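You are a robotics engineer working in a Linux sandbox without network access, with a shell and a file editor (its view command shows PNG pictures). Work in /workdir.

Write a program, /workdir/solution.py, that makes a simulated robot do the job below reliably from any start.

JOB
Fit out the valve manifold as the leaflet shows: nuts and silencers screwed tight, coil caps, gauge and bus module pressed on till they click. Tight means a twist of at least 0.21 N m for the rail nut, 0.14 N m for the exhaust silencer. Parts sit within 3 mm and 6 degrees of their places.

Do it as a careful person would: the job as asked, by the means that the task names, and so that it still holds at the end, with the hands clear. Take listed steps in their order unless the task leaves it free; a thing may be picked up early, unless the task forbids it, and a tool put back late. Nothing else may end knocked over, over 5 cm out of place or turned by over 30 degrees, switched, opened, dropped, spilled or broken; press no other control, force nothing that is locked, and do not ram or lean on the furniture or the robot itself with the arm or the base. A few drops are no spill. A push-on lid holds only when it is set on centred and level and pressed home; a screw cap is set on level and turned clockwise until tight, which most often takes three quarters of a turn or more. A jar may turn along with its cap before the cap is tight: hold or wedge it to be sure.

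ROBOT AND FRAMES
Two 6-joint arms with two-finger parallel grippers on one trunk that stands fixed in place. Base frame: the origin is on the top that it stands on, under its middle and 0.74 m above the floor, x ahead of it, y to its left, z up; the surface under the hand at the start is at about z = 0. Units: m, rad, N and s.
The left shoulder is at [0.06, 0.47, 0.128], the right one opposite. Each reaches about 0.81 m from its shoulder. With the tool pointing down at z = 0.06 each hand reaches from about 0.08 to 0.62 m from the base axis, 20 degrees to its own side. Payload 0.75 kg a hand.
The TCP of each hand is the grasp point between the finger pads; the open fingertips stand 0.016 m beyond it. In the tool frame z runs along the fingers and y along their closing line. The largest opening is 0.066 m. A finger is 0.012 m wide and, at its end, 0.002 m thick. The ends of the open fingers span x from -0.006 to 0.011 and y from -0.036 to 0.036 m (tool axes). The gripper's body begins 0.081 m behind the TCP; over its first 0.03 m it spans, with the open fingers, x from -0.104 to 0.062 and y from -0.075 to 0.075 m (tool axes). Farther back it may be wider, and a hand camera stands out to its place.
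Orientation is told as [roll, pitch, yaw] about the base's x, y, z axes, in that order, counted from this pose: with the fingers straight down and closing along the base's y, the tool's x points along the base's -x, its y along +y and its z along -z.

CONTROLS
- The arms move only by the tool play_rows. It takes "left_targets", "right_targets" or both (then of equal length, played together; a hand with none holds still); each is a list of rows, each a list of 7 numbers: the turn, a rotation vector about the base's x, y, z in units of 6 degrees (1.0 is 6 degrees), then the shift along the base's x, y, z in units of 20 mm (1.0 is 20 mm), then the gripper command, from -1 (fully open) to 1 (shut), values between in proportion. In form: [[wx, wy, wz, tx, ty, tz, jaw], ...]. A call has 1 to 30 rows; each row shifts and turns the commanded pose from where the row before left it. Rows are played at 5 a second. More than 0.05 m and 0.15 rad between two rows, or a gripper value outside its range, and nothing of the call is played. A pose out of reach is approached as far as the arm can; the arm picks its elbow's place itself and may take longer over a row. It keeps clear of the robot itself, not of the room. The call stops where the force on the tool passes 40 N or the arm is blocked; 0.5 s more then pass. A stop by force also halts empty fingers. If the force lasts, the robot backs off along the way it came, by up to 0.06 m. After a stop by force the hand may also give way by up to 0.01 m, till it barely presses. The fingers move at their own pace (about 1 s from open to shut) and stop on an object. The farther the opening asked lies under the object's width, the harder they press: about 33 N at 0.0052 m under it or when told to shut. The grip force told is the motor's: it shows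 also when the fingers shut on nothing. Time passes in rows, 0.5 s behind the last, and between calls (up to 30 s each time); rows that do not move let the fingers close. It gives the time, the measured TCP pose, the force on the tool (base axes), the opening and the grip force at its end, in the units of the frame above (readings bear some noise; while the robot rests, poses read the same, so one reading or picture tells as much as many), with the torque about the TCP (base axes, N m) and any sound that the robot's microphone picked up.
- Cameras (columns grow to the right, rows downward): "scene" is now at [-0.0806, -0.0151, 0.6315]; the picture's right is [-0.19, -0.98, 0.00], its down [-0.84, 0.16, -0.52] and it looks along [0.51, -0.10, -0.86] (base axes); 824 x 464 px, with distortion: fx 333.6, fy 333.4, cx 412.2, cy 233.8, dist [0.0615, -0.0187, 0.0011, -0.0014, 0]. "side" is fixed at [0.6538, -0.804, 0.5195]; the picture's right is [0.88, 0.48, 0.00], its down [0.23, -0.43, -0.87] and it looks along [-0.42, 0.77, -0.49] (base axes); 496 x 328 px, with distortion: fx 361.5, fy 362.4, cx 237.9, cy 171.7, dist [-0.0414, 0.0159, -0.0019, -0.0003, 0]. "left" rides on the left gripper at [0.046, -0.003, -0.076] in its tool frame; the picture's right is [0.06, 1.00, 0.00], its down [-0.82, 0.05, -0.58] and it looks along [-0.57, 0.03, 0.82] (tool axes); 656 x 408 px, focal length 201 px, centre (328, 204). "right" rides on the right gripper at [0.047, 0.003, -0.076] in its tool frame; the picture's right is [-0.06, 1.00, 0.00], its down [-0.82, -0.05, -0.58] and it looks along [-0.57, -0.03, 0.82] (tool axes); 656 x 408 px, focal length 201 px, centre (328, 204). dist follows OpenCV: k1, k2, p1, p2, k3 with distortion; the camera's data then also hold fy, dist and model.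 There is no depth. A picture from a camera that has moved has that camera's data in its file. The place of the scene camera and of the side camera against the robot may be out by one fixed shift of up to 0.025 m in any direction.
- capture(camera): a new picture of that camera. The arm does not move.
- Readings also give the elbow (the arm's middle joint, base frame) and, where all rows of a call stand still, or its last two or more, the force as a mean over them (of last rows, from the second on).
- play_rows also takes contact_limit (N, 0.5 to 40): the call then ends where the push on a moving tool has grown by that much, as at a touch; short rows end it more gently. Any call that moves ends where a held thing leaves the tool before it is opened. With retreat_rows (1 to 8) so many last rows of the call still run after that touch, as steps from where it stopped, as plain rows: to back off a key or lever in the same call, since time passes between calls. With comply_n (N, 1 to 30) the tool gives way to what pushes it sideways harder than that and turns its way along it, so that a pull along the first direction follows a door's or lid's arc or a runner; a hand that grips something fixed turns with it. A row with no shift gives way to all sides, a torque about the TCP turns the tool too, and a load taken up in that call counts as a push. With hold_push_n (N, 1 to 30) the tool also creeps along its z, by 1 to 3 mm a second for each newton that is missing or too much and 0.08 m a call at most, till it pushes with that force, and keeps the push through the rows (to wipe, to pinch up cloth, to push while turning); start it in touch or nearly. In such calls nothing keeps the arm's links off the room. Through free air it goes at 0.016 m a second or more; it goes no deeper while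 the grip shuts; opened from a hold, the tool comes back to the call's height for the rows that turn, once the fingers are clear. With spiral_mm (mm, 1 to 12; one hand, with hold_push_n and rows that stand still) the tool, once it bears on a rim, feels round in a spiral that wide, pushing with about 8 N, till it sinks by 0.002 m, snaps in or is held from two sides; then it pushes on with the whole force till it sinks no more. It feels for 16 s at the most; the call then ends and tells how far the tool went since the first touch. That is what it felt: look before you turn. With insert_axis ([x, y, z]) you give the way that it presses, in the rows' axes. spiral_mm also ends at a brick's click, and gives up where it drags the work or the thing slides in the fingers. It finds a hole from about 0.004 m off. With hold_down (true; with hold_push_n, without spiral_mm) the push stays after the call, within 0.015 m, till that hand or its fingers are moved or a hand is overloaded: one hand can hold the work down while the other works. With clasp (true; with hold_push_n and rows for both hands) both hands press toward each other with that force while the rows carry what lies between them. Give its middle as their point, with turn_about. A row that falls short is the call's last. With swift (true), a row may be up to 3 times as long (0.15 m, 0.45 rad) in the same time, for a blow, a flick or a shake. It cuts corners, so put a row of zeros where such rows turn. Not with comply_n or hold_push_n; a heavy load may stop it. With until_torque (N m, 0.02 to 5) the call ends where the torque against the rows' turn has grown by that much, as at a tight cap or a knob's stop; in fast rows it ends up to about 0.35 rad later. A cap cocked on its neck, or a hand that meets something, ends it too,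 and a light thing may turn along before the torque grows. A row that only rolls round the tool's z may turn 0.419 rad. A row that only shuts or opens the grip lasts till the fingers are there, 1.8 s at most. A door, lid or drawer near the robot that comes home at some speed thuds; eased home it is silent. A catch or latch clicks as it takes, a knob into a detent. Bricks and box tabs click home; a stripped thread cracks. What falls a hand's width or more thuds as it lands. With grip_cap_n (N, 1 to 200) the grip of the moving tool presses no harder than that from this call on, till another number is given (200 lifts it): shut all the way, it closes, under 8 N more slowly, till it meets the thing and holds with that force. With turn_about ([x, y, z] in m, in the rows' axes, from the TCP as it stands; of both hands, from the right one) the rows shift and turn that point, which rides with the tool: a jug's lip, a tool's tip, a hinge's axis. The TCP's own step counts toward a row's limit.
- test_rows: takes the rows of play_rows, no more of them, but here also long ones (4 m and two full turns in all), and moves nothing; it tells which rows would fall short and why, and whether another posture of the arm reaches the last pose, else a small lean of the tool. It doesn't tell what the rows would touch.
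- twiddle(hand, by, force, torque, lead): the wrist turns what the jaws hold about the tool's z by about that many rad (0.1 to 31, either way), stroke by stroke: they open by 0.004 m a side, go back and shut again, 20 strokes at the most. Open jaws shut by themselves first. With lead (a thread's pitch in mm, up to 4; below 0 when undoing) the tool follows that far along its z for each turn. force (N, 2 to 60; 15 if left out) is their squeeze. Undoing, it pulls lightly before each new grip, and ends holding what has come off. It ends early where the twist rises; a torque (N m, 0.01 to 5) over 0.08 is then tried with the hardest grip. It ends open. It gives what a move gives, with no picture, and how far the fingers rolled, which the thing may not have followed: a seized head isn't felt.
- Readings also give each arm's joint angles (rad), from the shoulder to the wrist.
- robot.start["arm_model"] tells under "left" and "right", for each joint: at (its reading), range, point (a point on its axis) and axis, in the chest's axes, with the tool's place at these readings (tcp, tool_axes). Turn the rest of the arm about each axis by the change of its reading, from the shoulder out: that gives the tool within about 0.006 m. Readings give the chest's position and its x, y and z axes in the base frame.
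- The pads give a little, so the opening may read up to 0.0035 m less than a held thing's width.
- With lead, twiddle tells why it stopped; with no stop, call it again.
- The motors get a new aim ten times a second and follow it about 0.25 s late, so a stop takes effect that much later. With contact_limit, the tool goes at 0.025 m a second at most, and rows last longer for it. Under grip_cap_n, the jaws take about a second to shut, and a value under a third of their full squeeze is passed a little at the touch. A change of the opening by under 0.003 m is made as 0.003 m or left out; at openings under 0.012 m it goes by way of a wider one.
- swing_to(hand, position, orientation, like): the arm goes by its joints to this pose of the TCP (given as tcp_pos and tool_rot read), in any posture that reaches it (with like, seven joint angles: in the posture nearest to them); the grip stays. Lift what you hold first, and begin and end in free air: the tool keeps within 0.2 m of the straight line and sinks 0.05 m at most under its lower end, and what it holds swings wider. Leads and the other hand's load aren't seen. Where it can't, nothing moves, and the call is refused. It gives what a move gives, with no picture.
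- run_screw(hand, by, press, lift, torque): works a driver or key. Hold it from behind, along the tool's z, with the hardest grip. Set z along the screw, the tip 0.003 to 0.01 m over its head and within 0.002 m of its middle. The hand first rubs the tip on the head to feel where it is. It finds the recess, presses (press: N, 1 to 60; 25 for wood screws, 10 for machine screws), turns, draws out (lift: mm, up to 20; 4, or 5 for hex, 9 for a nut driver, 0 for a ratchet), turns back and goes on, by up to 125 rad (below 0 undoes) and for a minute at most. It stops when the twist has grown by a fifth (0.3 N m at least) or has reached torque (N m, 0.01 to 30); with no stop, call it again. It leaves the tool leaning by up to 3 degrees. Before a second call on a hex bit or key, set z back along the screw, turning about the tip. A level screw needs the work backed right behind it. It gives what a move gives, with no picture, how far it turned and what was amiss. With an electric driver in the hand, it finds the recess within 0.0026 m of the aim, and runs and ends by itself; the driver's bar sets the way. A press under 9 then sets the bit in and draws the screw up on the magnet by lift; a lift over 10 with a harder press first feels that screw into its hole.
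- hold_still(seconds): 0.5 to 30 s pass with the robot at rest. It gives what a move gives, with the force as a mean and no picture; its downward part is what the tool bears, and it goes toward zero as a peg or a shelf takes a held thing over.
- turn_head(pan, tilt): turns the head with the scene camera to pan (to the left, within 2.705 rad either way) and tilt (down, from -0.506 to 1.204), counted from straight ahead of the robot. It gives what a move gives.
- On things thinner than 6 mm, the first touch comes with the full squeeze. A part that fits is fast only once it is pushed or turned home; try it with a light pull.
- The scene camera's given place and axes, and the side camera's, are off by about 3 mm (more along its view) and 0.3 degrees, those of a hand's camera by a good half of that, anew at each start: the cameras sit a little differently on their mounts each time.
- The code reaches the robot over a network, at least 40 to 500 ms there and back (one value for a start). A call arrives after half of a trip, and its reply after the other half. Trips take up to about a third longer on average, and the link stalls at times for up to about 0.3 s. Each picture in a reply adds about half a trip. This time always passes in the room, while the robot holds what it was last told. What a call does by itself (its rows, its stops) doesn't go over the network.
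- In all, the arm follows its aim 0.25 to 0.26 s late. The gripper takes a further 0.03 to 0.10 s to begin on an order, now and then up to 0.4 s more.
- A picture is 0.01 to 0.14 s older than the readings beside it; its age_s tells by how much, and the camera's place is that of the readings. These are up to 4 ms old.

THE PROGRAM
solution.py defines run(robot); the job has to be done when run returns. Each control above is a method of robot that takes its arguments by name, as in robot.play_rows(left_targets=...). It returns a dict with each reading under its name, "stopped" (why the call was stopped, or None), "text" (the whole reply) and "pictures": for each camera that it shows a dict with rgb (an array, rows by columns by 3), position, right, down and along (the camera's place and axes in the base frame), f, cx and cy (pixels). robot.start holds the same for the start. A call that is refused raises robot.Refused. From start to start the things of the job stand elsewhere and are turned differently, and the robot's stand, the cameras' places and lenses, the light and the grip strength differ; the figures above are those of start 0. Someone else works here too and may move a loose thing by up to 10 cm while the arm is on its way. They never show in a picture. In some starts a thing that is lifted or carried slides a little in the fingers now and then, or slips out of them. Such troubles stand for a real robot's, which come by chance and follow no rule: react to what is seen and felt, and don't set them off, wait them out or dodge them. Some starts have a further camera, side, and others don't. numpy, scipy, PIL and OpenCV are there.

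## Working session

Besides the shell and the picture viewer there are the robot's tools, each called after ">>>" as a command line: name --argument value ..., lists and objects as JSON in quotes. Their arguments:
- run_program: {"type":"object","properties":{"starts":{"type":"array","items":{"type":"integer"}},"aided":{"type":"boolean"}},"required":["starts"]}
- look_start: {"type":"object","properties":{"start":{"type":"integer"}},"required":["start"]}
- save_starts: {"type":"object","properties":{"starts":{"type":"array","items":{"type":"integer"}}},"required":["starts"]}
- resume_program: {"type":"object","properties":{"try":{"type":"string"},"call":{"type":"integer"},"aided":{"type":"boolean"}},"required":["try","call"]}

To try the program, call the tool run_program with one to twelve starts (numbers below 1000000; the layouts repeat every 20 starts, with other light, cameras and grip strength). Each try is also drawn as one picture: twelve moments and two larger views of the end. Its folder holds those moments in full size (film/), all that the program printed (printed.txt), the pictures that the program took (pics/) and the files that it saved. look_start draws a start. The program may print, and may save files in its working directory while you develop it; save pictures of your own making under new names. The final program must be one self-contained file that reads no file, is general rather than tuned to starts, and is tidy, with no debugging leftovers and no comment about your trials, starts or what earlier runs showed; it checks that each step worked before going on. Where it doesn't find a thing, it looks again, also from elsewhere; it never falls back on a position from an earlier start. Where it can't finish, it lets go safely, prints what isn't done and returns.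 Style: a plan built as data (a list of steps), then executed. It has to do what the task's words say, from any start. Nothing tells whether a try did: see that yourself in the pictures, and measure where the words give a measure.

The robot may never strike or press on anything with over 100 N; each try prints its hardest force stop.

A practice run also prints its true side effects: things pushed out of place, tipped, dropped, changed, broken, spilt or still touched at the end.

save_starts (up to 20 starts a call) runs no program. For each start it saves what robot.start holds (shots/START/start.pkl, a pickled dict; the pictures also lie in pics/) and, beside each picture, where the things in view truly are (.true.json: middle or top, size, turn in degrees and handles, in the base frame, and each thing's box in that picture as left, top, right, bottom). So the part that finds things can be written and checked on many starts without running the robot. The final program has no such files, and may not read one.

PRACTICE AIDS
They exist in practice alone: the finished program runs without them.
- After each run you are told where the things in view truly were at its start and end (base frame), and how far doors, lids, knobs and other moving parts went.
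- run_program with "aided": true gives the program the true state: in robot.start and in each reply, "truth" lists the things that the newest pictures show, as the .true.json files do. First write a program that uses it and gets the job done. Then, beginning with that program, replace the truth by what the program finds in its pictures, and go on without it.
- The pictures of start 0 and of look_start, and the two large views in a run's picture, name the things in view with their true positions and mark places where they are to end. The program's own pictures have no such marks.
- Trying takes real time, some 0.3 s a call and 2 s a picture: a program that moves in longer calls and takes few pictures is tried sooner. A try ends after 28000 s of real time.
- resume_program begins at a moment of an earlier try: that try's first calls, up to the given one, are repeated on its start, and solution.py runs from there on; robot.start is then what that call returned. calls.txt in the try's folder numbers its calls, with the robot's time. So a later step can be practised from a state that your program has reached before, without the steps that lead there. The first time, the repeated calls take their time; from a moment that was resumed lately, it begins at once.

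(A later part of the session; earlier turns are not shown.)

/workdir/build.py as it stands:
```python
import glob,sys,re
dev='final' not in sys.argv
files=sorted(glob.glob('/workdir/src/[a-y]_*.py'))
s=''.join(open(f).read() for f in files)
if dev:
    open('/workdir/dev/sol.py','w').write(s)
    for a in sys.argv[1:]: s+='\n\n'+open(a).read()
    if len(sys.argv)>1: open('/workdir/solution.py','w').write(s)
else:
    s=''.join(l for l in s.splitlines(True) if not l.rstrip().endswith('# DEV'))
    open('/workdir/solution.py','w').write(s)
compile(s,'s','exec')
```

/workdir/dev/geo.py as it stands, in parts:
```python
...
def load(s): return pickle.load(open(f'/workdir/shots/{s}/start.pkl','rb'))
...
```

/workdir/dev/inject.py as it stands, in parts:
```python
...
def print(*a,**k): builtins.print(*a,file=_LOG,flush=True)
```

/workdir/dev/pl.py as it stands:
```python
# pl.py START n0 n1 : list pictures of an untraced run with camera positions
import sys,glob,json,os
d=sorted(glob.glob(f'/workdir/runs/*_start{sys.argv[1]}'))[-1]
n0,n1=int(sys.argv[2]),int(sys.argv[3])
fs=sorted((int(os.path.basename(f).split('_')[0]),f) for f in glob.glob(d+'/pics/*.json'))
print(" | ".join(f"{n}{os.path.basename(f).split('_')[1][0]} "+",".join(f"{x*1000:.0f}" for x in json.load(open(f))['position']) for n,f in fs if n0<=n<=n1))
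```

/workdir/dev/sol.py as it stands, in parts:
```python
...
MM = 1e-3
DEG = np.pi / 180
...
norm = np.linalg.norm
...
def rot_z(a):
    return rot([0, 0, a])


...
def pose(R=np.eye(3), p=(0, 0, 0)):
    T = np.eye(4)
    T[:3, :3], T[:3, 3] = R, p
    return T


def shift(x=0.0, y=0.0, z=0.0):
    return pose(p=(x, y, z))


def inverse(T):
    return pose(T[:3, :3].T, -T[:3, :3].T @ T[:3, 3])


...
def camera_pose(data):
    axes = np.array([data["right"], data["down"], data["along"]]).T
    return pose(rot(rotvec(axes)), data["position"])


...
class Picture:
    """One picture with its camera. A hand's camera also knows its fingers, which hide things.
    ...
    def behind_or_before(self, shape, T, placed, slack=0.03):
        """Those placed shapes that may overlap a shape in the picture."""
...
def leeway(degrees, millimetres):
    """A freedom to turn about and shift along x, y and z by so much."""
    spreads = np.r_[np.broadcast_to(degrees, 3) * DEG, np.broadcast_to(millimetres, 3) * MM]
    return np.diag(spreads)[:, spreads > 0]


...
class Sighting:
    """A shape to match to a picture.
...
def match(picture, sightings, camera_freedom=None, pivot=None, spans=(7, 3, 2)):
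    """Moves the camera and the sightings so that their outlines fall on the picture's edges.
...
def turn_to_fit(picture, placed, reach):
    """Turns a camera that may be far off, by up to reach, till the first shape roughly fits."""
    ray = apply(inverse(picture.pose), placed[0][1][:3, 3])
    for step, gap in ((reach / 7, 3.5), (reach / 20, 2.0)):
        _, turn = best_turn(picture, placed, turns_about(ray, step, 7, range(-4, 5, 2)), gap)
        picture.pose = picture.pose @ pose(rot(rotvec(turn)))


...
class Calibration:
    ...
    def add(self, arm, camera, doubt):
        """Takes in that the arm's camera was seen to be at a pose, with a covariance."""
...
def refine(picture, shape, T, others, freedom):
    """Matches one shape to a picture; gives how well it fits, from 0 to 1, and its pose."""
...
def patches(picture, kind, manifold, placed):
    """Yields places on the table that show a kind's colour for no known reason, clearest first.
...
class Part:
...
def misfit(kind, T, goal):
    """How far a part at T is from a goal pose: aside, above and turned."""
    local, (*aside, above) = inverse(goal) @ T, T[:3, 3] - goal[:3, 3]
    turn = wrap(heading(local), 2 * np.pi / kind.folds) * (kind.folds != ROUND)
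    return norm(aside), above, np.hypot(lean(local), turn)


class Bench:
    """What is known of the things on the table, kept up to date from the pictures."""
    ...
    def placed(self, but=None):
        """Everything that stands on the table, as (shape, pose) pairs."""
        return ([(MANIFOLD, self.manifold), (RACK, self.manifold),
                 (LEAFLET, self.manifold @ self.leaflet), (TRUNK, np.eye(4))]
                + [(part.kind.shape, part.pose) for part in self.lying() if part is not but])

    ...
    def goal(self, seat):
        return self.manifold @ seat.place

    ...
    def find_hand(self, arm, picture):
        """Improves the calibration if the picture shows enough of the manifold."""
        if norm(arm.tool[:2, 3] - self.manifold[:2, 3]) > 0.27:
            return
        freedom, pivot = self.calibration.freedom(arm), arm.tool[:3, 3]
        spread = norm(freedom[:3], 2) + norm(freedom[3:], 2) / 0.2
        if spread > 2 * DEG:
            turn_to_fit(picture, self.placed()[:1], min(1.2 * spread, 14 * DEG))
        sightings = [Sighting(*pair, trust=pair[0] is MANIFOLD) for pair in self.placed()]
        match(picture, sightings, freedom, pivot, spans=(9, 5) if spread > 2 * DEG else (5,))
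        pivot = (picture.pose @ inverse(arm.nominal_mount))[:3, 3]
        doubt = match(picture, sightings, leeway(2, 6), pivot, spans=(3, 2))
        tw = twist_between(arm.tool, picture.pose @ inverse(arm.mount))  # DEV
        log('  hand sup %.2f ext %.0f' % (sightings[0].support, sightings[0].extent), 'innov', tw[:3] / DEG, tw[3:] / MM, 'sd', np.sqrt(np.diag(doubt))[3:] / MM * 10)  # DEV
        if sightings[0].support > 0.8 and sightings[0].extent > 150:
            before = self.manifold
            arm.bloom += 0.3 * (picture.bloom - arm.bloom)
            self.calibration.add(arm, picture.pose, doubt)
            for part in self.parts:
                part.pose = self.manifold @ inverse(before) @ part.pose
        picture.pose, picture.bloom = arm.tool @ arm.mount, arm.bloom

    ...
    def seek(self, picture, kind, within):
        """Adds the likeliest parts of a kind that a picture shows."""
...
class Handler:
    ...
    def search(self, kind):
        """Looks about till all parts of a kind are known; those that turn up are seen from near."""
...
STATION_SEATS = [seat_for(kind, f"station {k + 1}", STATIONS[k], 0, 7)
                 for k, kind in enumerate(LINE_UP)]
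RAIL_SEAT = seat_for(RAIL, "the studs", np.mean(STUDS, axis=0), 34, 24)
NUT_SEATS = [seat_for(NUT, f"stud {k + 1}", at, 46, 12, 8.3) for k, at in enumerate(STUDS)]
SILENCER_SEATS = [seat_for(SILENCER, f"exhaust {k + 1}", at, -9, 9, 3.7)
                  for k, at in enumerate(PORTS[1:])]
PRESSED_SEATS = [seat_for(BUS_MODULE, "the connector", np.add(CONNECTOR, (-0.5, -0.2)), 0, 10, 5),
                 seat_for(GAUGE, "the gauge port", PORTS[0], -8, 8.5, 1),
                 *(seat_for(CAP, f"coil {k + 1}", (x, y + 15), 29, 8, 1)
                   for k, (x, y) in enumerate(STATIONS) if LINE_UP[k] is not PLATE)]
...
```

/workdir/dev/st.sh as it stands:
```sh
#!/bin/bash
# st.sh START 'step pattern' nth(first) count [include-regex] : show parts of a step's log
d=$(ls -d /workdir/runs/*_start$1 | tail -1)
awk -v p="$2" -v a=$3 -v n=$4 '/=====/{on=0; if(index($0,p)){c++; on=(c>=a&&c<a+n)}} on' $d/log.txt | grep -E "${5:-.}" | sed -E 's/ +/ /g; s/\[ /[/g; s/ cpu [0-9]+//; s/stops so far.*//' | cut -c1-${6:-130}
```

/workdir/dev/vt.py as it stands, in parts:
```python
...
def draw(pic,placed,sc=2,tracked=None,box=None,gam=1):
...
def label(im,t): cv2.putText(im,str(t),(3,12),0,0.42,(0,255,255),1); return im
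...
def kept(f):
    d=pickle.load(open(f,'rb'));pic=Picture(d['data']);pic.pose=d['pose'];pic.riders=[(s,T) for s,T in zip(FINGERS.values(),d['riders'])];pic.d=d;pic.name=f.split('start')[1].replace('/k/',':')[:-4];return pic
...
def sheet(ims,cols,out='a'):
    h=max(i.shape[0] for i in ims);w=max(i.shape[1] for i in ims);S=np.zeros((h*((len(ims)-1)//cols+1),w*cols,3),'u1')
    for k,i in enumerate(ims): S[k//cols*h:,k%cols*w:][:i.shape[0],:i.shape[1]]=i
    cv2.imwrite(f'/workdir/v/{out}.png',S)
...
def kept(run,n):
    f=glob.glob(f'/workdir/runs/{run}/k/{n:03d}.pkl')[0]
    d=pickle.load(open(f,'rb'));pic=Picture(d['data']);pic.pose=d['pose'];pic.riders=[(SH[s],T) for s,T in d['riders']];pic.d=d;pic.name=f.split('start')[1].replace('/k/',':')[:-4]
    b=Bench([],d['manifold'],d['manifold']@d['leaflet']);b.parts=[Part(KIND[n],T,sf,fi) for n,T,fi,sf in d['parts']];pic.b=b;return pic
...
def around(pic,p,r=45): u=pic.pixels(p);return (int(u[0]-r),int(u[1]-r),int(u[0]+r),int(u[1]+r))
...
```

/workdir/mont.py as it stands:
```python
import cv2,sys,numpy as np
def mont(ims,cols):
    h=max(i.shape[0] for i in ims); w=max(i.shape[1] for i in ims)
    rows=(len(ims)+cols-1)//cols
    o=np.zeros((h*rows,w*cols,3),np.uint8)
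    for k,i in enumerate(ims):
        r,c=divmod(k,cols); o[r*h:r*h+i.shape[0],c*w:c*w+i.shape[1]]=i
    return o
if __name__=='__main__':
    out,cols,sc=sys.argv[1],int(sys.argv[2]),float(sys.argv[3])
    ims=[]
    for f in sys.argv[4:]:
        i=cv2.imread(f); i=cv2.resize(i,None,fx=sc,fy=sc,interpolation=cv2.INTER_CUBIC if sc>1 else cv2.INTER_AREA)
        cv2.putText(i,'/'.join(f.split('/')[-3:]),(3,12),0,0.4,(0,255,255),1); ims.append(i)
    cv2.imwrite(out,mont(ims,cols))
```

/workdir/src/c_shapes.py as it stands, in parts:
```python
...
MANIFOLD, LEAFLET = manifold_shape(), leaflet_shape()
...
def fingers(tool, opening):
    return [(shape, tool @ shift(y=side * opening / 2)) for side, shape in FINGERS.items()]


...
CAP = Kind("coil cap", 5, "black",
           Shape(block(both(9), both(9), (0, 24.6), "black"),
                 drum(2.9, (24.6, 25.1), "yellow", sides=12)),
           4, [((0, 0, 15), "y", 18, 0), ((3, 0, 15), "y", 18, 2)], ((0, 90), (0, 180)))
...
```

View /workdir/v/a.png

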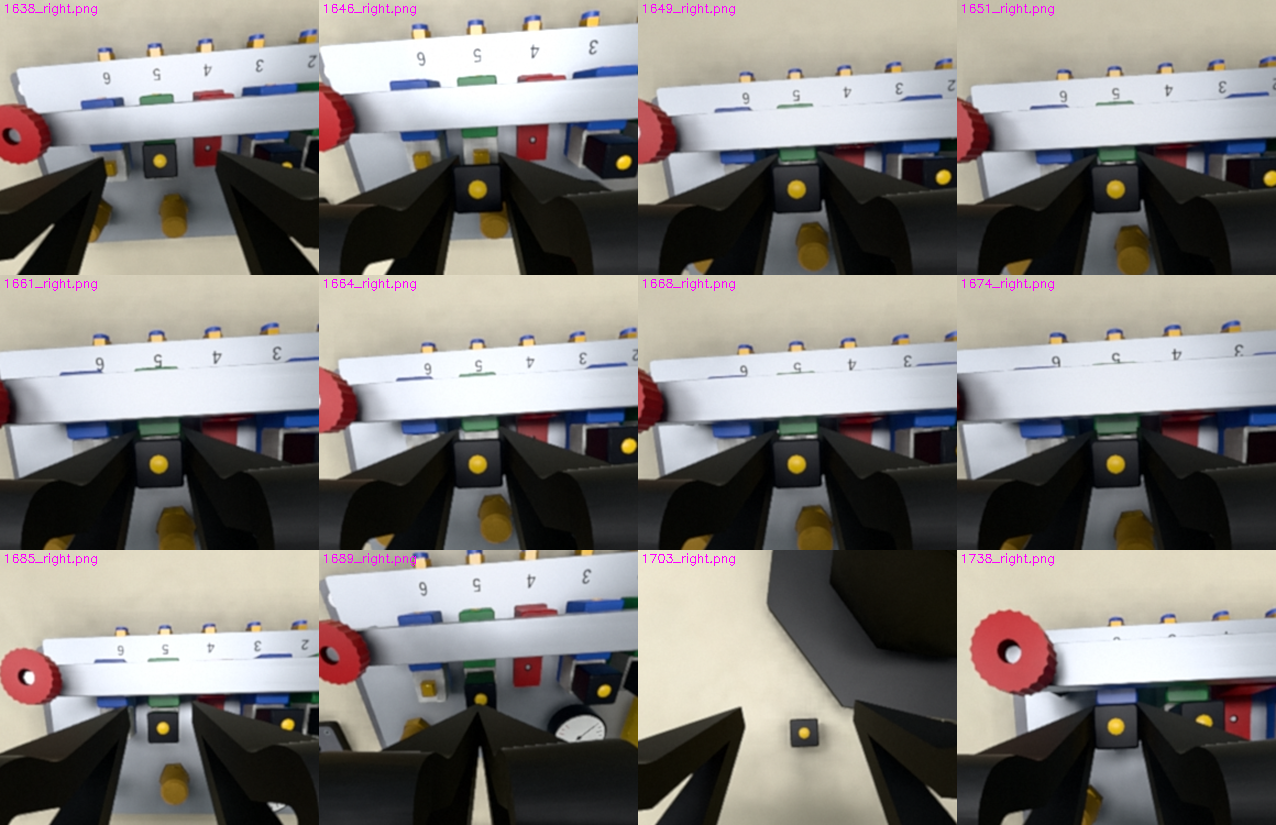

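```bash
cd /workdir && cat src/f_search.py; cat dev/vt.py
```

```text
# ------------------------------------------------------------------------------------ searching

NO_TURN = np.eye(3, dtype="f4")[None]
CELL = 2.5 * MM
LEVELS = np.array([0, RACK_TOP, DECK, DECK + 20, DECK + 34, DECK + 48]) * MM


def lookalikes(colour):
    """The colours that may be taken for a colour."""
    if colour in ("metal", "steel", "white"):
        return "metal", "steel", "white", "slate", "black", "chrome"
    if colour in ("brass", "yellow"):
        return "brass", "yellow", "chrome"
    return ("black", "slate") if colour == "black" else (colour,)


def find_manifold(picture):
    """The manifold's pose in a picture of the whole table, or None."""
    poses = [pose(rot_z(-90 * DEG), (x, y, 0))
             for x in np.arange(0.2, 0.5, 0.08) for y in np.arange(-0.24, 0.25, 0.08)]
    rough = scan(picture, MANIFOLD, poses, [], 0.044, 0.004)[:3]
    poses = [T @ pose(rot_z(angle * DEG)) for _, T in rough for angle in range(-6, 7, 2)]
    best = scan(picture, MANIFOLD, poses, [], 0.01, 0.002)[0][1]
    sighting = Sighting(MANIFOLD, best, leeway((0, 0, 2), (10, 10, 0)))
    match(picture, [sighting], leeway(0.3, 6), spans=(3, 2))
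    return sighting.pose if sighting.support > 0.6 else None


def find_leaflet(picture, manifold):
    """The pose of the leaflet, which stands behind the manifold."""
    poses = [manifold @ pose(rot_z(angle * DEG), (x, 0.235, 0))
             for x in np.arange(-0.24, 0.25, 0.06) for angle in (-6, -2, 2, 6)]
    best = scan(picture, LEAFLET, poses, [], 0.04, 0.005)[0][1]
    sighting = Sighting(LEAFLET, best, leeway((0, 0, 3), (8, 8, 0)))
    match(picture, [sighting], spans=(4, 2))
    return sighting.pose


def exposure(picture, shape, T, others, size=1.0):
    """The share of a shape, shrunk to a size, that lies in the picture with nothing before it."""
    points = shape.middle + size * (shape.edges[::4, 0] - shape.middle)
    points = apply(inverse(picture.pose) @ T, points)
    ranges = cast(picture.in_view(others + [(shape, T)]), np.zeros(3), unit(points))
    free = (ranges[3] == len(others)) | (ranges[0] > norm(points, axis=1) - MM)
    return np.mean(free & picture.holds(picture.project(points)) & (points[:, 2] > 0.02))


def shades_on_top(picture, shape, T, places):
    """The brightness at some places, given as complex numbers in mm, on the flat top of a shape."""
    points = np.stack([places.real, places.imag, 0 * places.real], -1) * MM + shape.high * UP
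    return sample(picture.tones, picture.pixels(apply(T, points)))[..., 2]


def ringed(picture, T):
    """How clearly, from 0 to 1, the flat top of a nut at T shows a ring, as its underside would."""
    spokes = np.outer(np.exp(1j * np.arange(0, 360, 10) * DEG), np.linspace(6, 12, 13))
    shade = shades_on_top(picture, NUT.shape, T, spokes)
    bumps = np.ptp(shade - np.linspace(shade[:, 0], shade[:, -1], shade.shape[1]).T, axis=1)
    eye = apply(inverse(T), picture.pose[:3, 3])
    return np.clip(np.median(bumps) / 0.06 - 1, 0, 1) * (norm(eye) < min(0.26, 1.4 * eye[2]))


def by_needle(picture, T):
    """The pose of a gauge at T with the turn that its needle shows, if that can be seen."""
    angles = np.arange(360) * DEG
    lines = np.linspace(0, 14, 15) + 1j * np.linspace(-1.5, 1.5, 13)[:, None]
    turns = np.exp(1j * angles)[:, None, None]
    left, middle, right = (shades_on_top(picture, GAUGE.shape, T, turns * (lines + aside))
                           for aside in (-2.5j, 0, 2.5j))
    ridge = np.minimum(left, right) - middle
    clearness = (np.sign(ridge) * np.sqrt(np.abs(ridge))).mean(2).max(1)
    eye = apply(inverse(T), picture.pose[:3, 3]) - GAUGE.shape.high * UP
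    if clearness.max() < 0.2 or norm(eye) > min(0.3, 6 * eye[2]):
        return T
    return T @ pose(rot_z(angles[clearness.argmax()] - NEEDLE))


def blemish(picture, shape, T, others):
    """The greatest share of one of a shape's colours that isn't there in the picture.

    Only the sockets tell the bus module's top from its other faces, so there a spot counts more.
    """
    corners, count = picture.pixels(apply(T, shape.corners)), 24
    uv = np.stack(np.meshgrid(*np.linspace(corners.min(0), corners.max(0), count).T), -1)
    _, colour, _, hit = cast(picture.in_view([(shape, T)] + others), np.zeros(3), picture.rays(uv))
    due = ((colour * (hit == 0)).reshape(count, count) * picture.holds(uv)).astype("u1")
    inner = (due > 0) & (cv2.erode(due, None) == cv2.dilate(due, None))
    wrong = picture.likeness(sample(picture.tones, uv), due) < 0.15
    if shape is BUS_MODULE.shape:
        yellow = sample(picture.shares[[COLOUR["yellow"], COLOUR["brass"]]].sum(0, "f4"), uv)
        wrong = np.maximum(wrong, 3 * (due == COLOUR["yellow"]) * (yellow < 0.1))
    return max(np.bincount(due[inner], wrong[inner], 1) / (np.bincount(due[inner], None, 1) + 30))


def refine(picture, shape, T, others, freedom):
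    """Matches one shape to a picture; gives how well it fits, from 0 to 1, and its pose."""
    sighting = Sighting(shape, T, freedom)
    match(picture, [sighting] + [Sighting(*other, trust=0) for other in others], spans=(4, 2))
    gap = np.hypot(1.5, picture.focal[0] * 1.2 * MM / norm(T[:3, 3] - picture.pose[:3, 3]))
    colours, _ = best_turn(picture, [(shape, sighting.pose)] + others, NO_TURN, gap)
    evidence = sighting.extent / (sighting.extent + 1 + 20 * shape.radius)
    score = np.sqrt(colours * sighting.support) * evidence
    score /= 1 + 2.5 * max(blemish(picture, shape, sighting.pose, others) - 0.02, 0)
    if shape is NUT.shape:
        score -= 0.2 * ringed(picture, sighting.pose)
    return score, by_needle(picture, sighting.pose) if shape is GAUGE.shape else sighting.pose


STANDING, TUMBLED = leeway((0.3, 0.3, 8), (5, 5, 0.4)), leeway((3, 3, 8), (5, 5, 0.8))


def spun(T, shape, angle):
    """A pose turned about the upright through its shape's middle."""
    return nudge(np.r_[UP * angle, 0, 0, 0], apply(T, shape.middle)) @ T


def best_fit(picture, shape, poses, others, reach):
    """The best fit of a shape that lies flat within reach of one of some rough poses."""
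    others = picture.behind_or_before(shape, poses[0], others)
    fine = 2.5 * MM / shape.radius
    fits = []
    for _, rough in scan(picture, shape, poses, others, reach, 3 * MM)[:2]:
        nearby = [spun(rough, shape, k * fine) for k in (0, -1, 1)]
        T = scan(picture, shape, nearby, others, 4.5 * MM, 1.5 * MM)[0][1]
        fits.append(refine(picture, shape, T, others, TUMBLED if lean(T) > 0.1 else STANDING))
    return max(fits, key=lambda fit: fit[0])


def clearance(shape, T, others):
    return gap_to(apply(T, np.r_[shape.edges[::5, 0], shape.corners[::3]]), others, enough=0.02)


def free_fit(picture, shape, T, others):
    """The best fit of a shape near a pose, however it may be tilted or raised.

    With so much freedom a middling fit comes about by chance, so it counts for less.
    """
    for size in np.array([6, 5, 4, 3]) * MM:
        middle, reach = apply(T, shape.middle), (shape.high - shape.low) / 2
        turns = T[:3, :3].T * size / np.sqrt(reach @ reach - reach ** 2)[:, None]
        twists = np.r_[np.c_[turns, np.zeros((3, 3))],
                       [np.r_[0, 0, 0, 2 * size * unit(middle - picture.pose[:3, 3])]]]
        poses = [T] + [nudge(sign * twist, middle) @ T for twist in twists for sign in (-1, 1)]
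        T = scan(picture, shape, poses, others, size, size / 2)[0][1]
    for _ in range(2):
        score, T = refine(picture, shape, T, others, leeway(8, 5))
    sunk = -min(clearance(shape, T, others), apply(T, shape.corners)[:, 2].min())
    score -= 20 * max(abs(sunk) - 3 * MM, 0)
    return score - 0.15 * (score < 0.7), T


def patches(picture, kind, manifold, placed):
    """Yields places on the table that show a kind's colour for no known reason, clearest first.

    Each comes as a pose; for the rail it also tells the direction.
    """
    leaflet = [pair for pair in placed if pair[0] is LEAFLET]
    shown = ("black", "white", "metal") if kind is GAUGE else (kind.colour,)
    odd = [(picture.shares[COLOUR[name]] > 0.8) & ~picture.cover(placed, lookalikes(name))
           for name in shown]
    bare = (picture.shares[COLOUR["table"]] > 0.99) & (kind is GAUGE)
    odd = (np.any(odd, axis=0) & ~bare & ~picture.cover(leaflet)).astype("f4")
    x, y = np.meshgrid(np.arange(-0.64, 0.64, CELL), np.arange(-0.40, 0.38, CELL))
    ground = np.stack([x, y, DECK * MM * ((np.abs(x) < 0.145) & (np.abs(y) < 0.073))], -1)
    seen = apply(inverse(picture.pose) @ manifold, ground * [1, 1, 0] + kind.shape.middle * UP)
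    uv = picture.project(seen)
    plan = sample(odd, uv) * picture.holds(uv) * (seen[..., 2] > 0.02)
    size = max(3, round(0.8 * (kind.shape.high - kind.shape.low)[:2].min() / CELL))
    if kind is GAUGE:
        rims = (cv2.blur(plan, (2, 2)) > 0.4).astype("f4")
        plan = np.maximum(plan, 0.7 * cv2.morphologyEx(rims, cv2.MORPH_CLOSE, np.ones((21, 21))))
    if kind is RAIL:
        angles = np.arange(0, 180, 3) * DEG
        along, across = np.meshgrid(*[np.arange(-54, 55)] * 2)
        disc = np.hypot(along, across) < 54
        bars = [(np.abs(across * np.cos(a) - along * np.sin(a)) < 3) & disc for a in angles]
        layers = (cv2.filter2D(plan, -1, bar.astype("f4") / bar.sum()) for bar in bars)
    else:
        angles, layers = [0], [cv2.blur(plan, (size, size)) - 0.8 * cv2.blur(plan, (33, 33))]
    density, direction = np.zeros_like(plan), np.zeros_like(plan)
    for angle, layer in zip(angles, layers):
        direction[layer > density], density = angle, np.maximum(density, layer)
    density = cv2.GaussianBlur(density, (0, 0), 1.5)
    for _ in range(3 * kind.count + 6):
        row, column = np.unravel_index(density.argmax(), density.shape)
        if density[row, column] < 0.16:
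            return
        cv2.circle(density, (int(column), int(row)), 9, 0, -1)
        yield manifold @ pose(rot_z(direction[row, column]), ground[row, column] * [1, 1, 0])


def identify(picture, kind, spot, others, fallen):
    """The best fit of a kind of part at a spot, either upright or fallen over."""
    rests = kind.rests[1:] if fallen else kind.rests[:1]
    if kind is RAIL:
        steps = [pose(rot_z(angle * DEG)) @ shift(x)
                 for x in (0, -0.04, 0.04, -0.08, 0.08) for angle in (0, -2.5, 2.5)]
    else:
        span = 180 if fallen else 360 // kind.folds
        rests += [pose(rot_z(np.pi)) @ rest for rest in rests if fallen]
        steps = [pose(rot_z(angle * DEG)) for angle in range(0, span, 15)]
    reach = 0.03 if kind is GAUGE else 0.021
    fits = [best_fit(picture, kind.shape, [spot @ step @ rest for step in steps], others, reach)
            for rest in rests]
    return max(fits, key=lambda fit: fit[0])


def identify_propped(picture, kind, spot, others):
    """The best fit of a part that shows at a spot, if it lies on or against other things."""
    shape, eye = kind.shape, picture.pose[:3, 3]
    ray = apply(spot, shape.middle * UP) - eye
    others = picture.behind_or_before(shape, spot, others)
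    attitudes = kind.attitudes
    if kind is RAIL:
        attitudes = [shift(x) @ kind.level(rot_z(yaw * DEG) @ rot_y(tilt * DEG) @ rest[:3, :3])
                     for x in (-0.06, -0.02, 0.02, 0.06) for yaw in range(-6, 7, 3)
                     for tilt in range(-21, 22, 7) for rest in kind.rests]
    poses = []
    for T, level in itertools.product(attitudes, LEVELS):
        height = level + apply(T, shape.middle)[2]
        T = pose(spot[:3, :3], [*(eye + ray * (height - eye[2]) / ray[2])[:2], level]) @ T
        if abs(clearance(shape, T, others)) < 8 * MM:
            poses.append(T)
    rough = scan(picture, shape, poses, others, 0.016, 4 * MM)[:8]
    fits = [free_fit(picture, shape, T, others) for score, T in rough if score > 0.3]
    return max(fits, key=lambda fit: fit[0], default=(0, spot))


def find_rail_on(manifold, pictures, others):
    """The pose of the rail if it lies along the manifold, or None.

    There it is grey on grey, so it takes several pictures together to make it out.
    """
    shape = RAIL.shape

    def merit(T, reach=0.0, step=1.5 * MM):
        return np.mean([scan(each, shape, [T], others, reach, step)[0][0] for each in pictures])

    def climb(T):
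        for size in np.array([3, 3, 2, 2, 1, 1]) * MM:
            T = max((T @ shift(k * size) for k in range(-30, 31, 3)), key=merit)
            for twist in np.diag([1 / 0.04, 1 / 0.1, 1 / 0.1, 1, 1, 1]) * size:
                T = max((T @ nudge(k * twist, shape.middle) for k in (0, -1, 1)), key=merit)
        return T

    poses = [manifold @ pose(rot_z(yaw * DEG), (0, y * MM, level * MM)) @ rest
             for yaw in range(-24, 25, 2) for y in range(-70, 71, 6)
             for level in (DECK + 2, DECK + 37) for rest in RAIL.rests]
    poses = [T for T in poses if abs(clearance(shape, T, others)) < 5 * MM]
    poses.sort(key=lambda T: -merit(T, 2 * MM, 2 * MM))
    best = max(map(climb, poses[:6]), key=merit)
    log('  rail on manifold %.2f' % merit(best))  # DEV
    return best if merit(best) > 0.54 else None
import sys; sys.path[:0]=['/workdir','/workdir/dev']
import pickle,json,time
from sol import *
import sol,kin
from mont import mont
np.set_printoptions(precision=2,suppress=True,linewidth=200)
def draw(pic,placed,sc=2,tracked=None,box=None,gam=1):
    im=pic.rgb[:,:,::-1]
    if gam!=1: im=255*(im/255)**gam
    x0,y0,x1,y1=box or (0,0,*pic.size)
    im=cv2.warpAffine(im.astype('u1'),np.array([[sc,0,(0.5-x0)*sc-.5],[0,sc,(0.5-y0)*sc-.5]],float),(int((x1-x0)*sc),int((y1-y0)*sc)),flags=cv2.INTER_CUBIC)
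    if placed:
        line=outline(pic,placed,tracked if tracked is not None else range(len(placed)))
        for u in line.uv: cv2.circle(im,tuple(int(v) for v in (((u-[x0,y0]+.5)*sc-.5)*16).round()),12,(255,0,255),-1,cv2.LINE_AA,4)
    return im
def label(im,t): cv2.putText(im,str(t),(3,12),0,0.42,(0,255,255),1); return im
def free(r,t): return np.diag(np.r_[np.broadcast_to(r,3)*DEG,np.broadcast_to(t,3)*MM])
def oldpic(e):
    pic=Picture(e[5]); h=e[1]; tool=kin.tcp(e[4],h); pic.tool=tool; pic.mount=inverse(tool)@pic.pose
    pic.riders=fingers(inverse(pic.mount),e[4][h+'_opening']); return pic
import glob
def kept(f):
    d=pickle.load(open(f,'rb'));pic=Picture(d['data']);pic.pose=d['pose'];pic.riders=[(s,T) for s,T in zip(FINGERS.values(),d['riders'])];pic.d=d;pic.name=f.split('start')[1].replace('/k/',':')[:-4];return pic
def tags(pat): return [(f,pickle.load(open(f,'rb'))['tag']) for f in sorted(glob.glob(f'/workdir/runs/{pat}/k/*.pkl'))]
def sheet(ims,cols,out='a'):
    h=max(i.shape[0] for i in ims);w=max(i.shape[1] for i in ims);S=np.zeros((h*((len(ims)-1)//cols+1),w*cols,3),'u1')
    for k,i in enumerate(ims): S[k//cols*h:,k%cols*w:][:i.shape[0],:i.shape[1]]=i
    cv2.imwrite(f'/workdir/v/{out}.png',S)
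def tri(obs):
    A=0;b=0
    for pic,uv in obs:
        d=pic.pose[:3,:3]@pic.rays(np.array(uv,float))[0];P=np.eye(3)-np.outer(d,d);A=A+P;b=b+P@pic.pose[:3,3]
    p=np.linalg.solve(A,b);return p,[round(norm(pic.pixels(p)-uv),1) for pic,uv in obs]
KIND={k.name:k for k in KINDS}
def tpose(t): return pose(rot_z(t['yaw']*DEG),np.array(t['centre'])*[1,1,0])
SH={k.name:k.shape for k in KINDS}|{'L%d'%i:s for i,s in enumerate(LINKS)}|{'F%d'%i:s for i,s in FINGERS.items()}
def kept(run,n):
    f=glob.glob(f'/workdir/runs/{run}/k/{n:03d}.pkl')[0]
    d=pickle.load(open(f,'rb'));pic=Picture(d['data']);pic.pose=d['pose'];pic.riders=[(SH[s],T) for s,T in d['riders']];pic.d=d;pic.name=f.split('start')[1].replace('/k/',':')[:-4]
    b=Bench([],d['manifold'],d['manifold']@d['leaflet']);b.parts=[Part(KIND[n],T,sf,fi) for n,T,fi,sf in d['parts']];pic.b=b;return pic
sol.log=print;sol.keep=lambda *a:0
def kept(run,n=None):
    f=run if n is None else glob.glob(f'/workdir/runs/{run}/k/{n:03d}.pkl')[0]
    d=pickle.load(open(f,'rb'))
    b=Bench([],d['manifold'],d['manifold']@d['leaflet']);b.parts=[Part(KIND[n],T,sf,fi) for n,T,fi,sf in d['parts']]
    pic=Picture(d['data'],d['pose'],[(SH[s],T) for s,T in d['riders']],b.placed());pic.d=d;pic.name=f.split('start')[1].replace('/k/',':')[:-4];pic.b=b;return pic
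sol.off=lambda *a:'';sol.truth_near=lambda *a:''
def scat(x,y,c=None,s=None,t='',W=320,H=200,yr=None):
    x=np.asarray(x,float);y=np.asarray(y,float);im=np.full((H,W,3),255,'u1');y0,y1=yr or (y.min()-1e-9,y.max());x0,x1=x.min()-1e-9,x.max()
    Y=lambda v:int(H-8-(v-y0)/(y1-y0)*(H-24));st=10**np.floor(np.log10((y1-y0)/2.5))
    if (y1-y0)/st>10: st*=5
    for v in np.arange(np.ceil(y0/st)*st,y1,st): cv2.line(im,(0,Y(v)),(W,Y(v)),(120,)*3 if abs(v)<1e-9 else (220,)*3);cv2.putText(im,'%g'%round(v,6),(0,Y(v)),0,.33,0)
    for i in range(len(x)): cv2.circle(im,(int(24+(x[i]-x0)/(x1-x0)*(W-30)),Y(y[i])),int(s[i]) if s is not None else 2,(0,0,0) if c is None else (0,0,220) if c[i]>.5 else (220,0,0) if c[i]<-.5 else (0,170,0),-1)
    cv2.putText(im,t+' x %.3g..%.3g'%(x0,x1),(30,11),0,.4,0);return im
def rn(s): return s if '_' in s else sorted(glob.glob(f'/workdir/runs/*_start{s}'))[-1].split('/')[-1]
def kp(s): a,b=s.split(':');return kept(rn(a),int(b))
PAL=np.array([(200,220,230),(170,160,150),(255,255,255),(90,90,90),(0,0,0),(0,0,255),(0,0,110),(255,0,0),(0,200,0),(0,130,200),(0,255,255)],'u1')
def around(pic,p,r=45): u=pic.pixels(p);return (int(u[0]-r),int(u[1]-r),int(u[0]+r),int(u[1]+r))
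def classes(pic,box,sc):
    s=pic.shares.astype('f4');im=PAL[s.argmax(0)];im[s.max(0)<.5]=(255,0,255)
    q=type('P',(),{})();q.rgb=im[:,:,::-1];q.size=pic.size;return draw(q,[],sc,box=box)
def true_manifold(run):
    d=pickle.load(open(sorted(glob.glob(f'/workdir/runs/{run}/k/*.pkl'))[-1],'rb'));M=d['manifold']
    return pose(rot_z(-90*DEG),[round((M[0,3]-.339)/.05)*.05+.339,round(M[1,3]/.05)*.05,0])
```

```bash
cd /workdir && python build.py && cat > dev/raw.py <<'EOF'
from vt import *
def rawpic(start,name,b,opening=0.066):
    d=sorted(glob.glob(f'/workdir/runs/*_start{start}'))[-1]+'/pics/'+name
    data=json.load(open(d+'.json')); data['rgb']=cv2.imread(d+'.png')[:,:,::-1].copy()
    hand=name.split('_')[1]
    mount=pose(np.array([[.06 if hand=='left' else -.06,1,0],[-.82,.05 if hand=='left' else -.05,-.58],[-.57,.03 if hand=='left' else -.03,.82]]).T,[.046,0,-.076])
    u,_,v=np.linalg.svd(mount[:3,:3]); mount[:3,:3]=u@v
    pic=Picture(data,camera_pose(data),fingers(inverse(mount),opening),b.placed())
    turn_to_fit(pic,b.placed()[:1],10*DEG)
    S=[Sighting(*p,trust=p[0] is MANIFOLD) for p in b.placed()]
    piv=(pic.pose@inverse(mount))[:3,3]
    for sp in ((9,5),(5,3),(3,2)): match(pic,S,leeway(4,15),piv,spans=sp)
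    pic.sup=S[0].support; pic.name=name
    return pic
def fullbench(x,y,caps=()):
    M=pose(rot_z(-90*DEG),[x,y,0])
    b=Bench([],M,M@shift(0,.235,0))
    seats=STATION_SEATS+[RAIL_SEAT]+NUT_SEATS+SILENCER_SEATS+PRESSED_SEATS[:2]+[PRESSED_SEATS[2+k] for k in caps]
    b.parts=[Part(s.kind,b.goal(s),.1,True) for s in seats]
    return b
EOF
python dev/pl.py 205 2100 2330
cat > dev/t81.py <<'EOF'
from raw import *
ims=[]
for name,caps in [('1746_left',()),('1748_left',()),('1761_left',()),('1773_left',())]+[(n,(0,1,2,3)) for n in sys.argv[1:]]:
    b=fullbench(.289,.1,caps)
    pic=rawpic(205,name,b)
    print(name,'sup %.2f'%pic.sup,[ (s[:2,3]/MM).round() for s in patches(pic,CAP,b.manifold,b.placed()) if norm(s[:3,3]-pic.pose[:3,3])<.345])
    b.upset.add(CAP); t=time.time()
    b.seek(pic,CAP,0.345); print(' t %.1f'%(time.time()-t))
    ims.append(label(draw(pic,b.placed(),4,range(4,len(b.placed())),around(pic,np.array([.295,.18,.065]),40),gam=.6),name))
sheet(ims,4)
EOF
OMP_NUM_THREADS=1 python dev/t81.py
```

```text
2102l 156,246,226 | 2107l 506,545,229 | 2111l 341,105,227 | 2118l 187,646,211 | 2124l 475,164,230 | 2127l 148,135,225 | 2132r 242,-62,218 | 2135r 383,-86,204 | 2138r 76,-32,214 | 2141r 243,-211,219 | 2144r 425,-195,222 | 2147r 93,-134,202 | 2150r 254,-348,218 | 2153r 439,-340,218 | 2158r 150,-248,174 | 2172r 200,-227,148 | 2185r 78,-6,112 | 2188r 77,-6,105 | 2191r 77,-6,100 | 2199r 77,-4,136 | 2204r 209,-250,219 | 2207s -73,27,643 | 2208s 181,-808,389 | 2211r 243,-400,220 | 2214r 257,-262,220 | 2219r 228,-299,179 | 2223r 181,-157,206 | 2226r 348,-66,218 | 2229r 108,-118,220 | 2232r 457,-432,219 | 2235r 473,-276,220 | 2238r 446,-154,204 | 2243l 233,100,231 | 2246l 52,122,231 | 2249l 384,177,206 | 2252l 245,298,226 | 2255l 63,219,229 | 2258l 418,288,226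 | 2263l 323,462,224 | 2268l 232,356,178 | 2272l 498,469,225 | 2275l 290,639,223 | 2281l 186,644,212 | 2285l 507,547,228 | 2291l 68,-5,159 | 2302l 232,149,185 | 2304l 230,149,178 | 2306l 229,148,172 | 2312l 230,148,158 | 2322r 210,-250,219 | 2325s -73,27,643 | 2326s 181,-808,389 | 2329r 246,-256,172
1746_left sup 0.99 [array([292., 183.]), array([254., 213.]), array([274.,  35.]), array([274., -10.]), array([264., 118.]), array([254., 163.]), array([342., 138.]), array([247.,  35.]), array([287., 113.])]
  found coil cap 0.89 [307.03 182.33  64.29] lean 81
 t 36.7
1748_left sup 0.99 [array([284., 180.]), array([269.,  33.]), array([272., -12.]), array([254., 220.]), array([279., 113.]), array([257., 118.]), array([342., 135.]), array([282., 150.]), array([257., 198.])]
  found coil cap 0.83 [288.01 183.82  78.72] lean 129
 t 37.1
1761_left sup 0.97 [array([317., 198.]), array([274.,  45.]), array([284.,   0.]), array([269., 128.]), array([294., 195.]), array([269., 173.]), array([297.,  43.]), array([292., 123.])]
  found coil cap 0.87 [284.8  184.08  68.06] lean 78
  found coil cap 0.73 [269.45  79.39  76.21] lean 156
 t 32.9
1773_left sup 0.90 [array([322.,  58.]), array([237.,  38.]), array([299.,  68.]), array([319.,  35.]), array([239., 118.]), array([247.,  78.]), array([267., 130.])]
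 t 24.2
```

View /workdir/v/a.png

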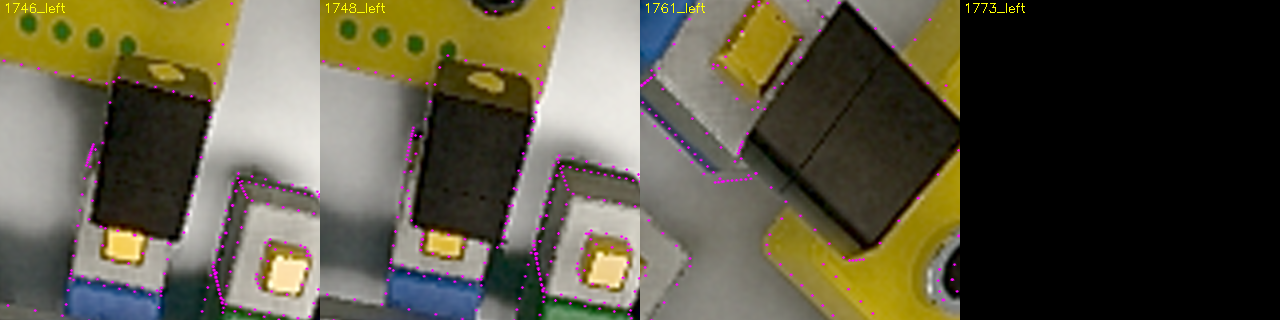

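```bash
cd /workdir && dev/st.sh 189 'inspect' 1 1 'locate|confirm|hand|pic|check' 150; for s in $(grep -l "does not sit right on station" runs/0{26,29}_*/log.txt | sed 's/.*start//; s/\/.*//'); do echo $s; dev/st.sh $s 'inspect' 1 1 'locate|confirm|pic|check' 150 | tail -4; done
```

```text
 hand sup 0.98 ext 266 innov [0.1 0. 0.1] [-0.2 -0.7 0.3] sd [2.4 1.4 1.8]
 pic 48
 locate blue valve 0.97 r[0.8 0.3 -0.3] t[-0.7 0.9 0.8] ([0.315, 0.185, 0.047], -90.0, 0, [0.028, 0.066])
 confirm station 1 True r[0.7 0. -0.3] t[-0.3 0.8 -1.2]
 locate green valve 0.88 r[-0.8 -4.5 0.2] t[3. 1.2 -2.8] ([0.315, 0.151, 0.047], -90.0, 0, [0.028, 0.066])
 confirm station 2 False r[1.6 -5.4 1.2] t[3.6 1.9 -4. ]
161
 locate blue valve 0.95 r[2.1 -0.1 -0.2] t[0.1 1.5 0.1] ([0.315, 0.085, 0.047], -90.0, 0, [0.028, 0.066])
 confirm station 1 True r[1.3 0.2 -0.1] t[-0.2 1.1 -1.3]
 locate green valve 0.84 r[1. -5.4 0.9] t[3.5 1.8 -2.7] ([0.315, 0.051, 0.047], -90.0, 0, [0.028, 0.066])
 confirm station 2 False r[1.7 -6.7 1.1] t[4.6 1.9 -3.6]
169
 locate blue valve 0.95 r[1.2 0.5 -0.3] t[-0.7 0.7 -0.4] ([0.315, 0.185, 0.047], -90.0, 0, [0.028, 0.066])
 confirm station 1 True r[0.8 -0.3 -0.3] t[-0. 0.5 -1.4]
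 locate green valve 0.87 r[0.7 -4.4 1. ] t[2.7 1.7 -3.6] ([0.315, 0.151, 0.047], -90.0, 0, [0.028, 0.066])
 confirm station 2 False r[1.2 -5.3 1. ] t[3.6 1.7 -4.3]
```

```bash
cd /workdir && cat > dev/t82.py <<'EOF'
from vt import *
import re
sol.log=lambda *a:0
res=[]
for d in sorted(glob.glob('/workdir/runs/029_*')+glob.glob('/workdir/runs/030_*')):
    on=False
    for l in open(d+'/log.txt'):
        if '=====' in l: on='inspect' in l
        if not on: continue
        m=re.match(r'\s*pic (\d+)',l)
        if m: pic=kept(d.split('/')[-1],int(m[1]))
        m=re.search(r'confirm station (\d) (\w+)',l)
        if m:
            seat=STATION_SEATS[int(m[1])-1]; b=pic.b; G=b.goal(seat)
            part=min(b.parts,key=lambda p:norm(p.pose[:3,3]-G[:3,3]))
            others=pic.behind_or_before(part.kind.shape,part.pose,b.placed(but=part))
            row=[d[-3:],m[1],m[2]]
            for fr in (leeway(1.5,2),leeway(1.5,(2,2,.3)),leeway(.5,1)):
                s,T=refine(pic,part.kind.shape,part.pose,others,fr); a,h,t=misfit(part.kind,T,G)
                row+=[round(s,2),round(a/MM,1),round(h/MM,1),round(t/DEG,1)]
            res.append(row)
A=np.array([r[3:] for r in res],float)
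print(len(A));print(A.min(0));print(np.median(A,0));print(A.max(0))
for r in sorted(res,key=lambda r:-r[4])[:8]: print(*r)
EOF
OMP_NUM_THREADS=1 python dev/t82.py
```

```text
150
[ 0.71  0.   -4.3   0.1   0.71  0.1  -2.8   0.1   0.72  0.   -3.3   0.1 ]
[ 0.9   0.85 -1.5   0.9   0.9   0.8  -1.4   0.8   0.9   0.8  -1.4   0.7 ]
[0.98 4.9  1.1  7.   0.98 4.4  0.3  7.3  0.98 2.6  0.9  2.8 ]
161 2 False 0.84 4.9 -3.3 7.0 0.86 4.4 -1.2 7.3 0.82 2.0 -2.3 2.3
189 2 False 0.86 4.2 -4.3 6.0 0.86 1.2 -1.3 2.5 0.85 0.9 -1.1 2.2
169 2 False 0.88 4.0 -4.2 5.4 0.88 3.4 -1.2 6.0 0.86 2.3 -3.3 2.8
182 3 True 0.84 2.8 -2.4 1.4 0.83 2.5 -2.0 1.4 0.82 2.6 -2.2 1.3
192 3 True 0.77 2.7 -2.7 1.9 0.77 2.7 -2.7 1.9 0.76 2.1 -2.3 1.7
161 3 True 0.88 2.0 -1.3 1.6 0.88 2.0 -1.4 1.6 0.88 1.6 -1.3 0.8
183 3 True 0.79 2.0 -2.4 0.9 0.79 1.4 -1.4 1.0 0.79 1.6 -1.9 0.7
185 2 True 0.83 2.0 -2.4 1.7 0.81 1.5 -1.4 1.5 0.82 1.5 -1.7 1.1
```

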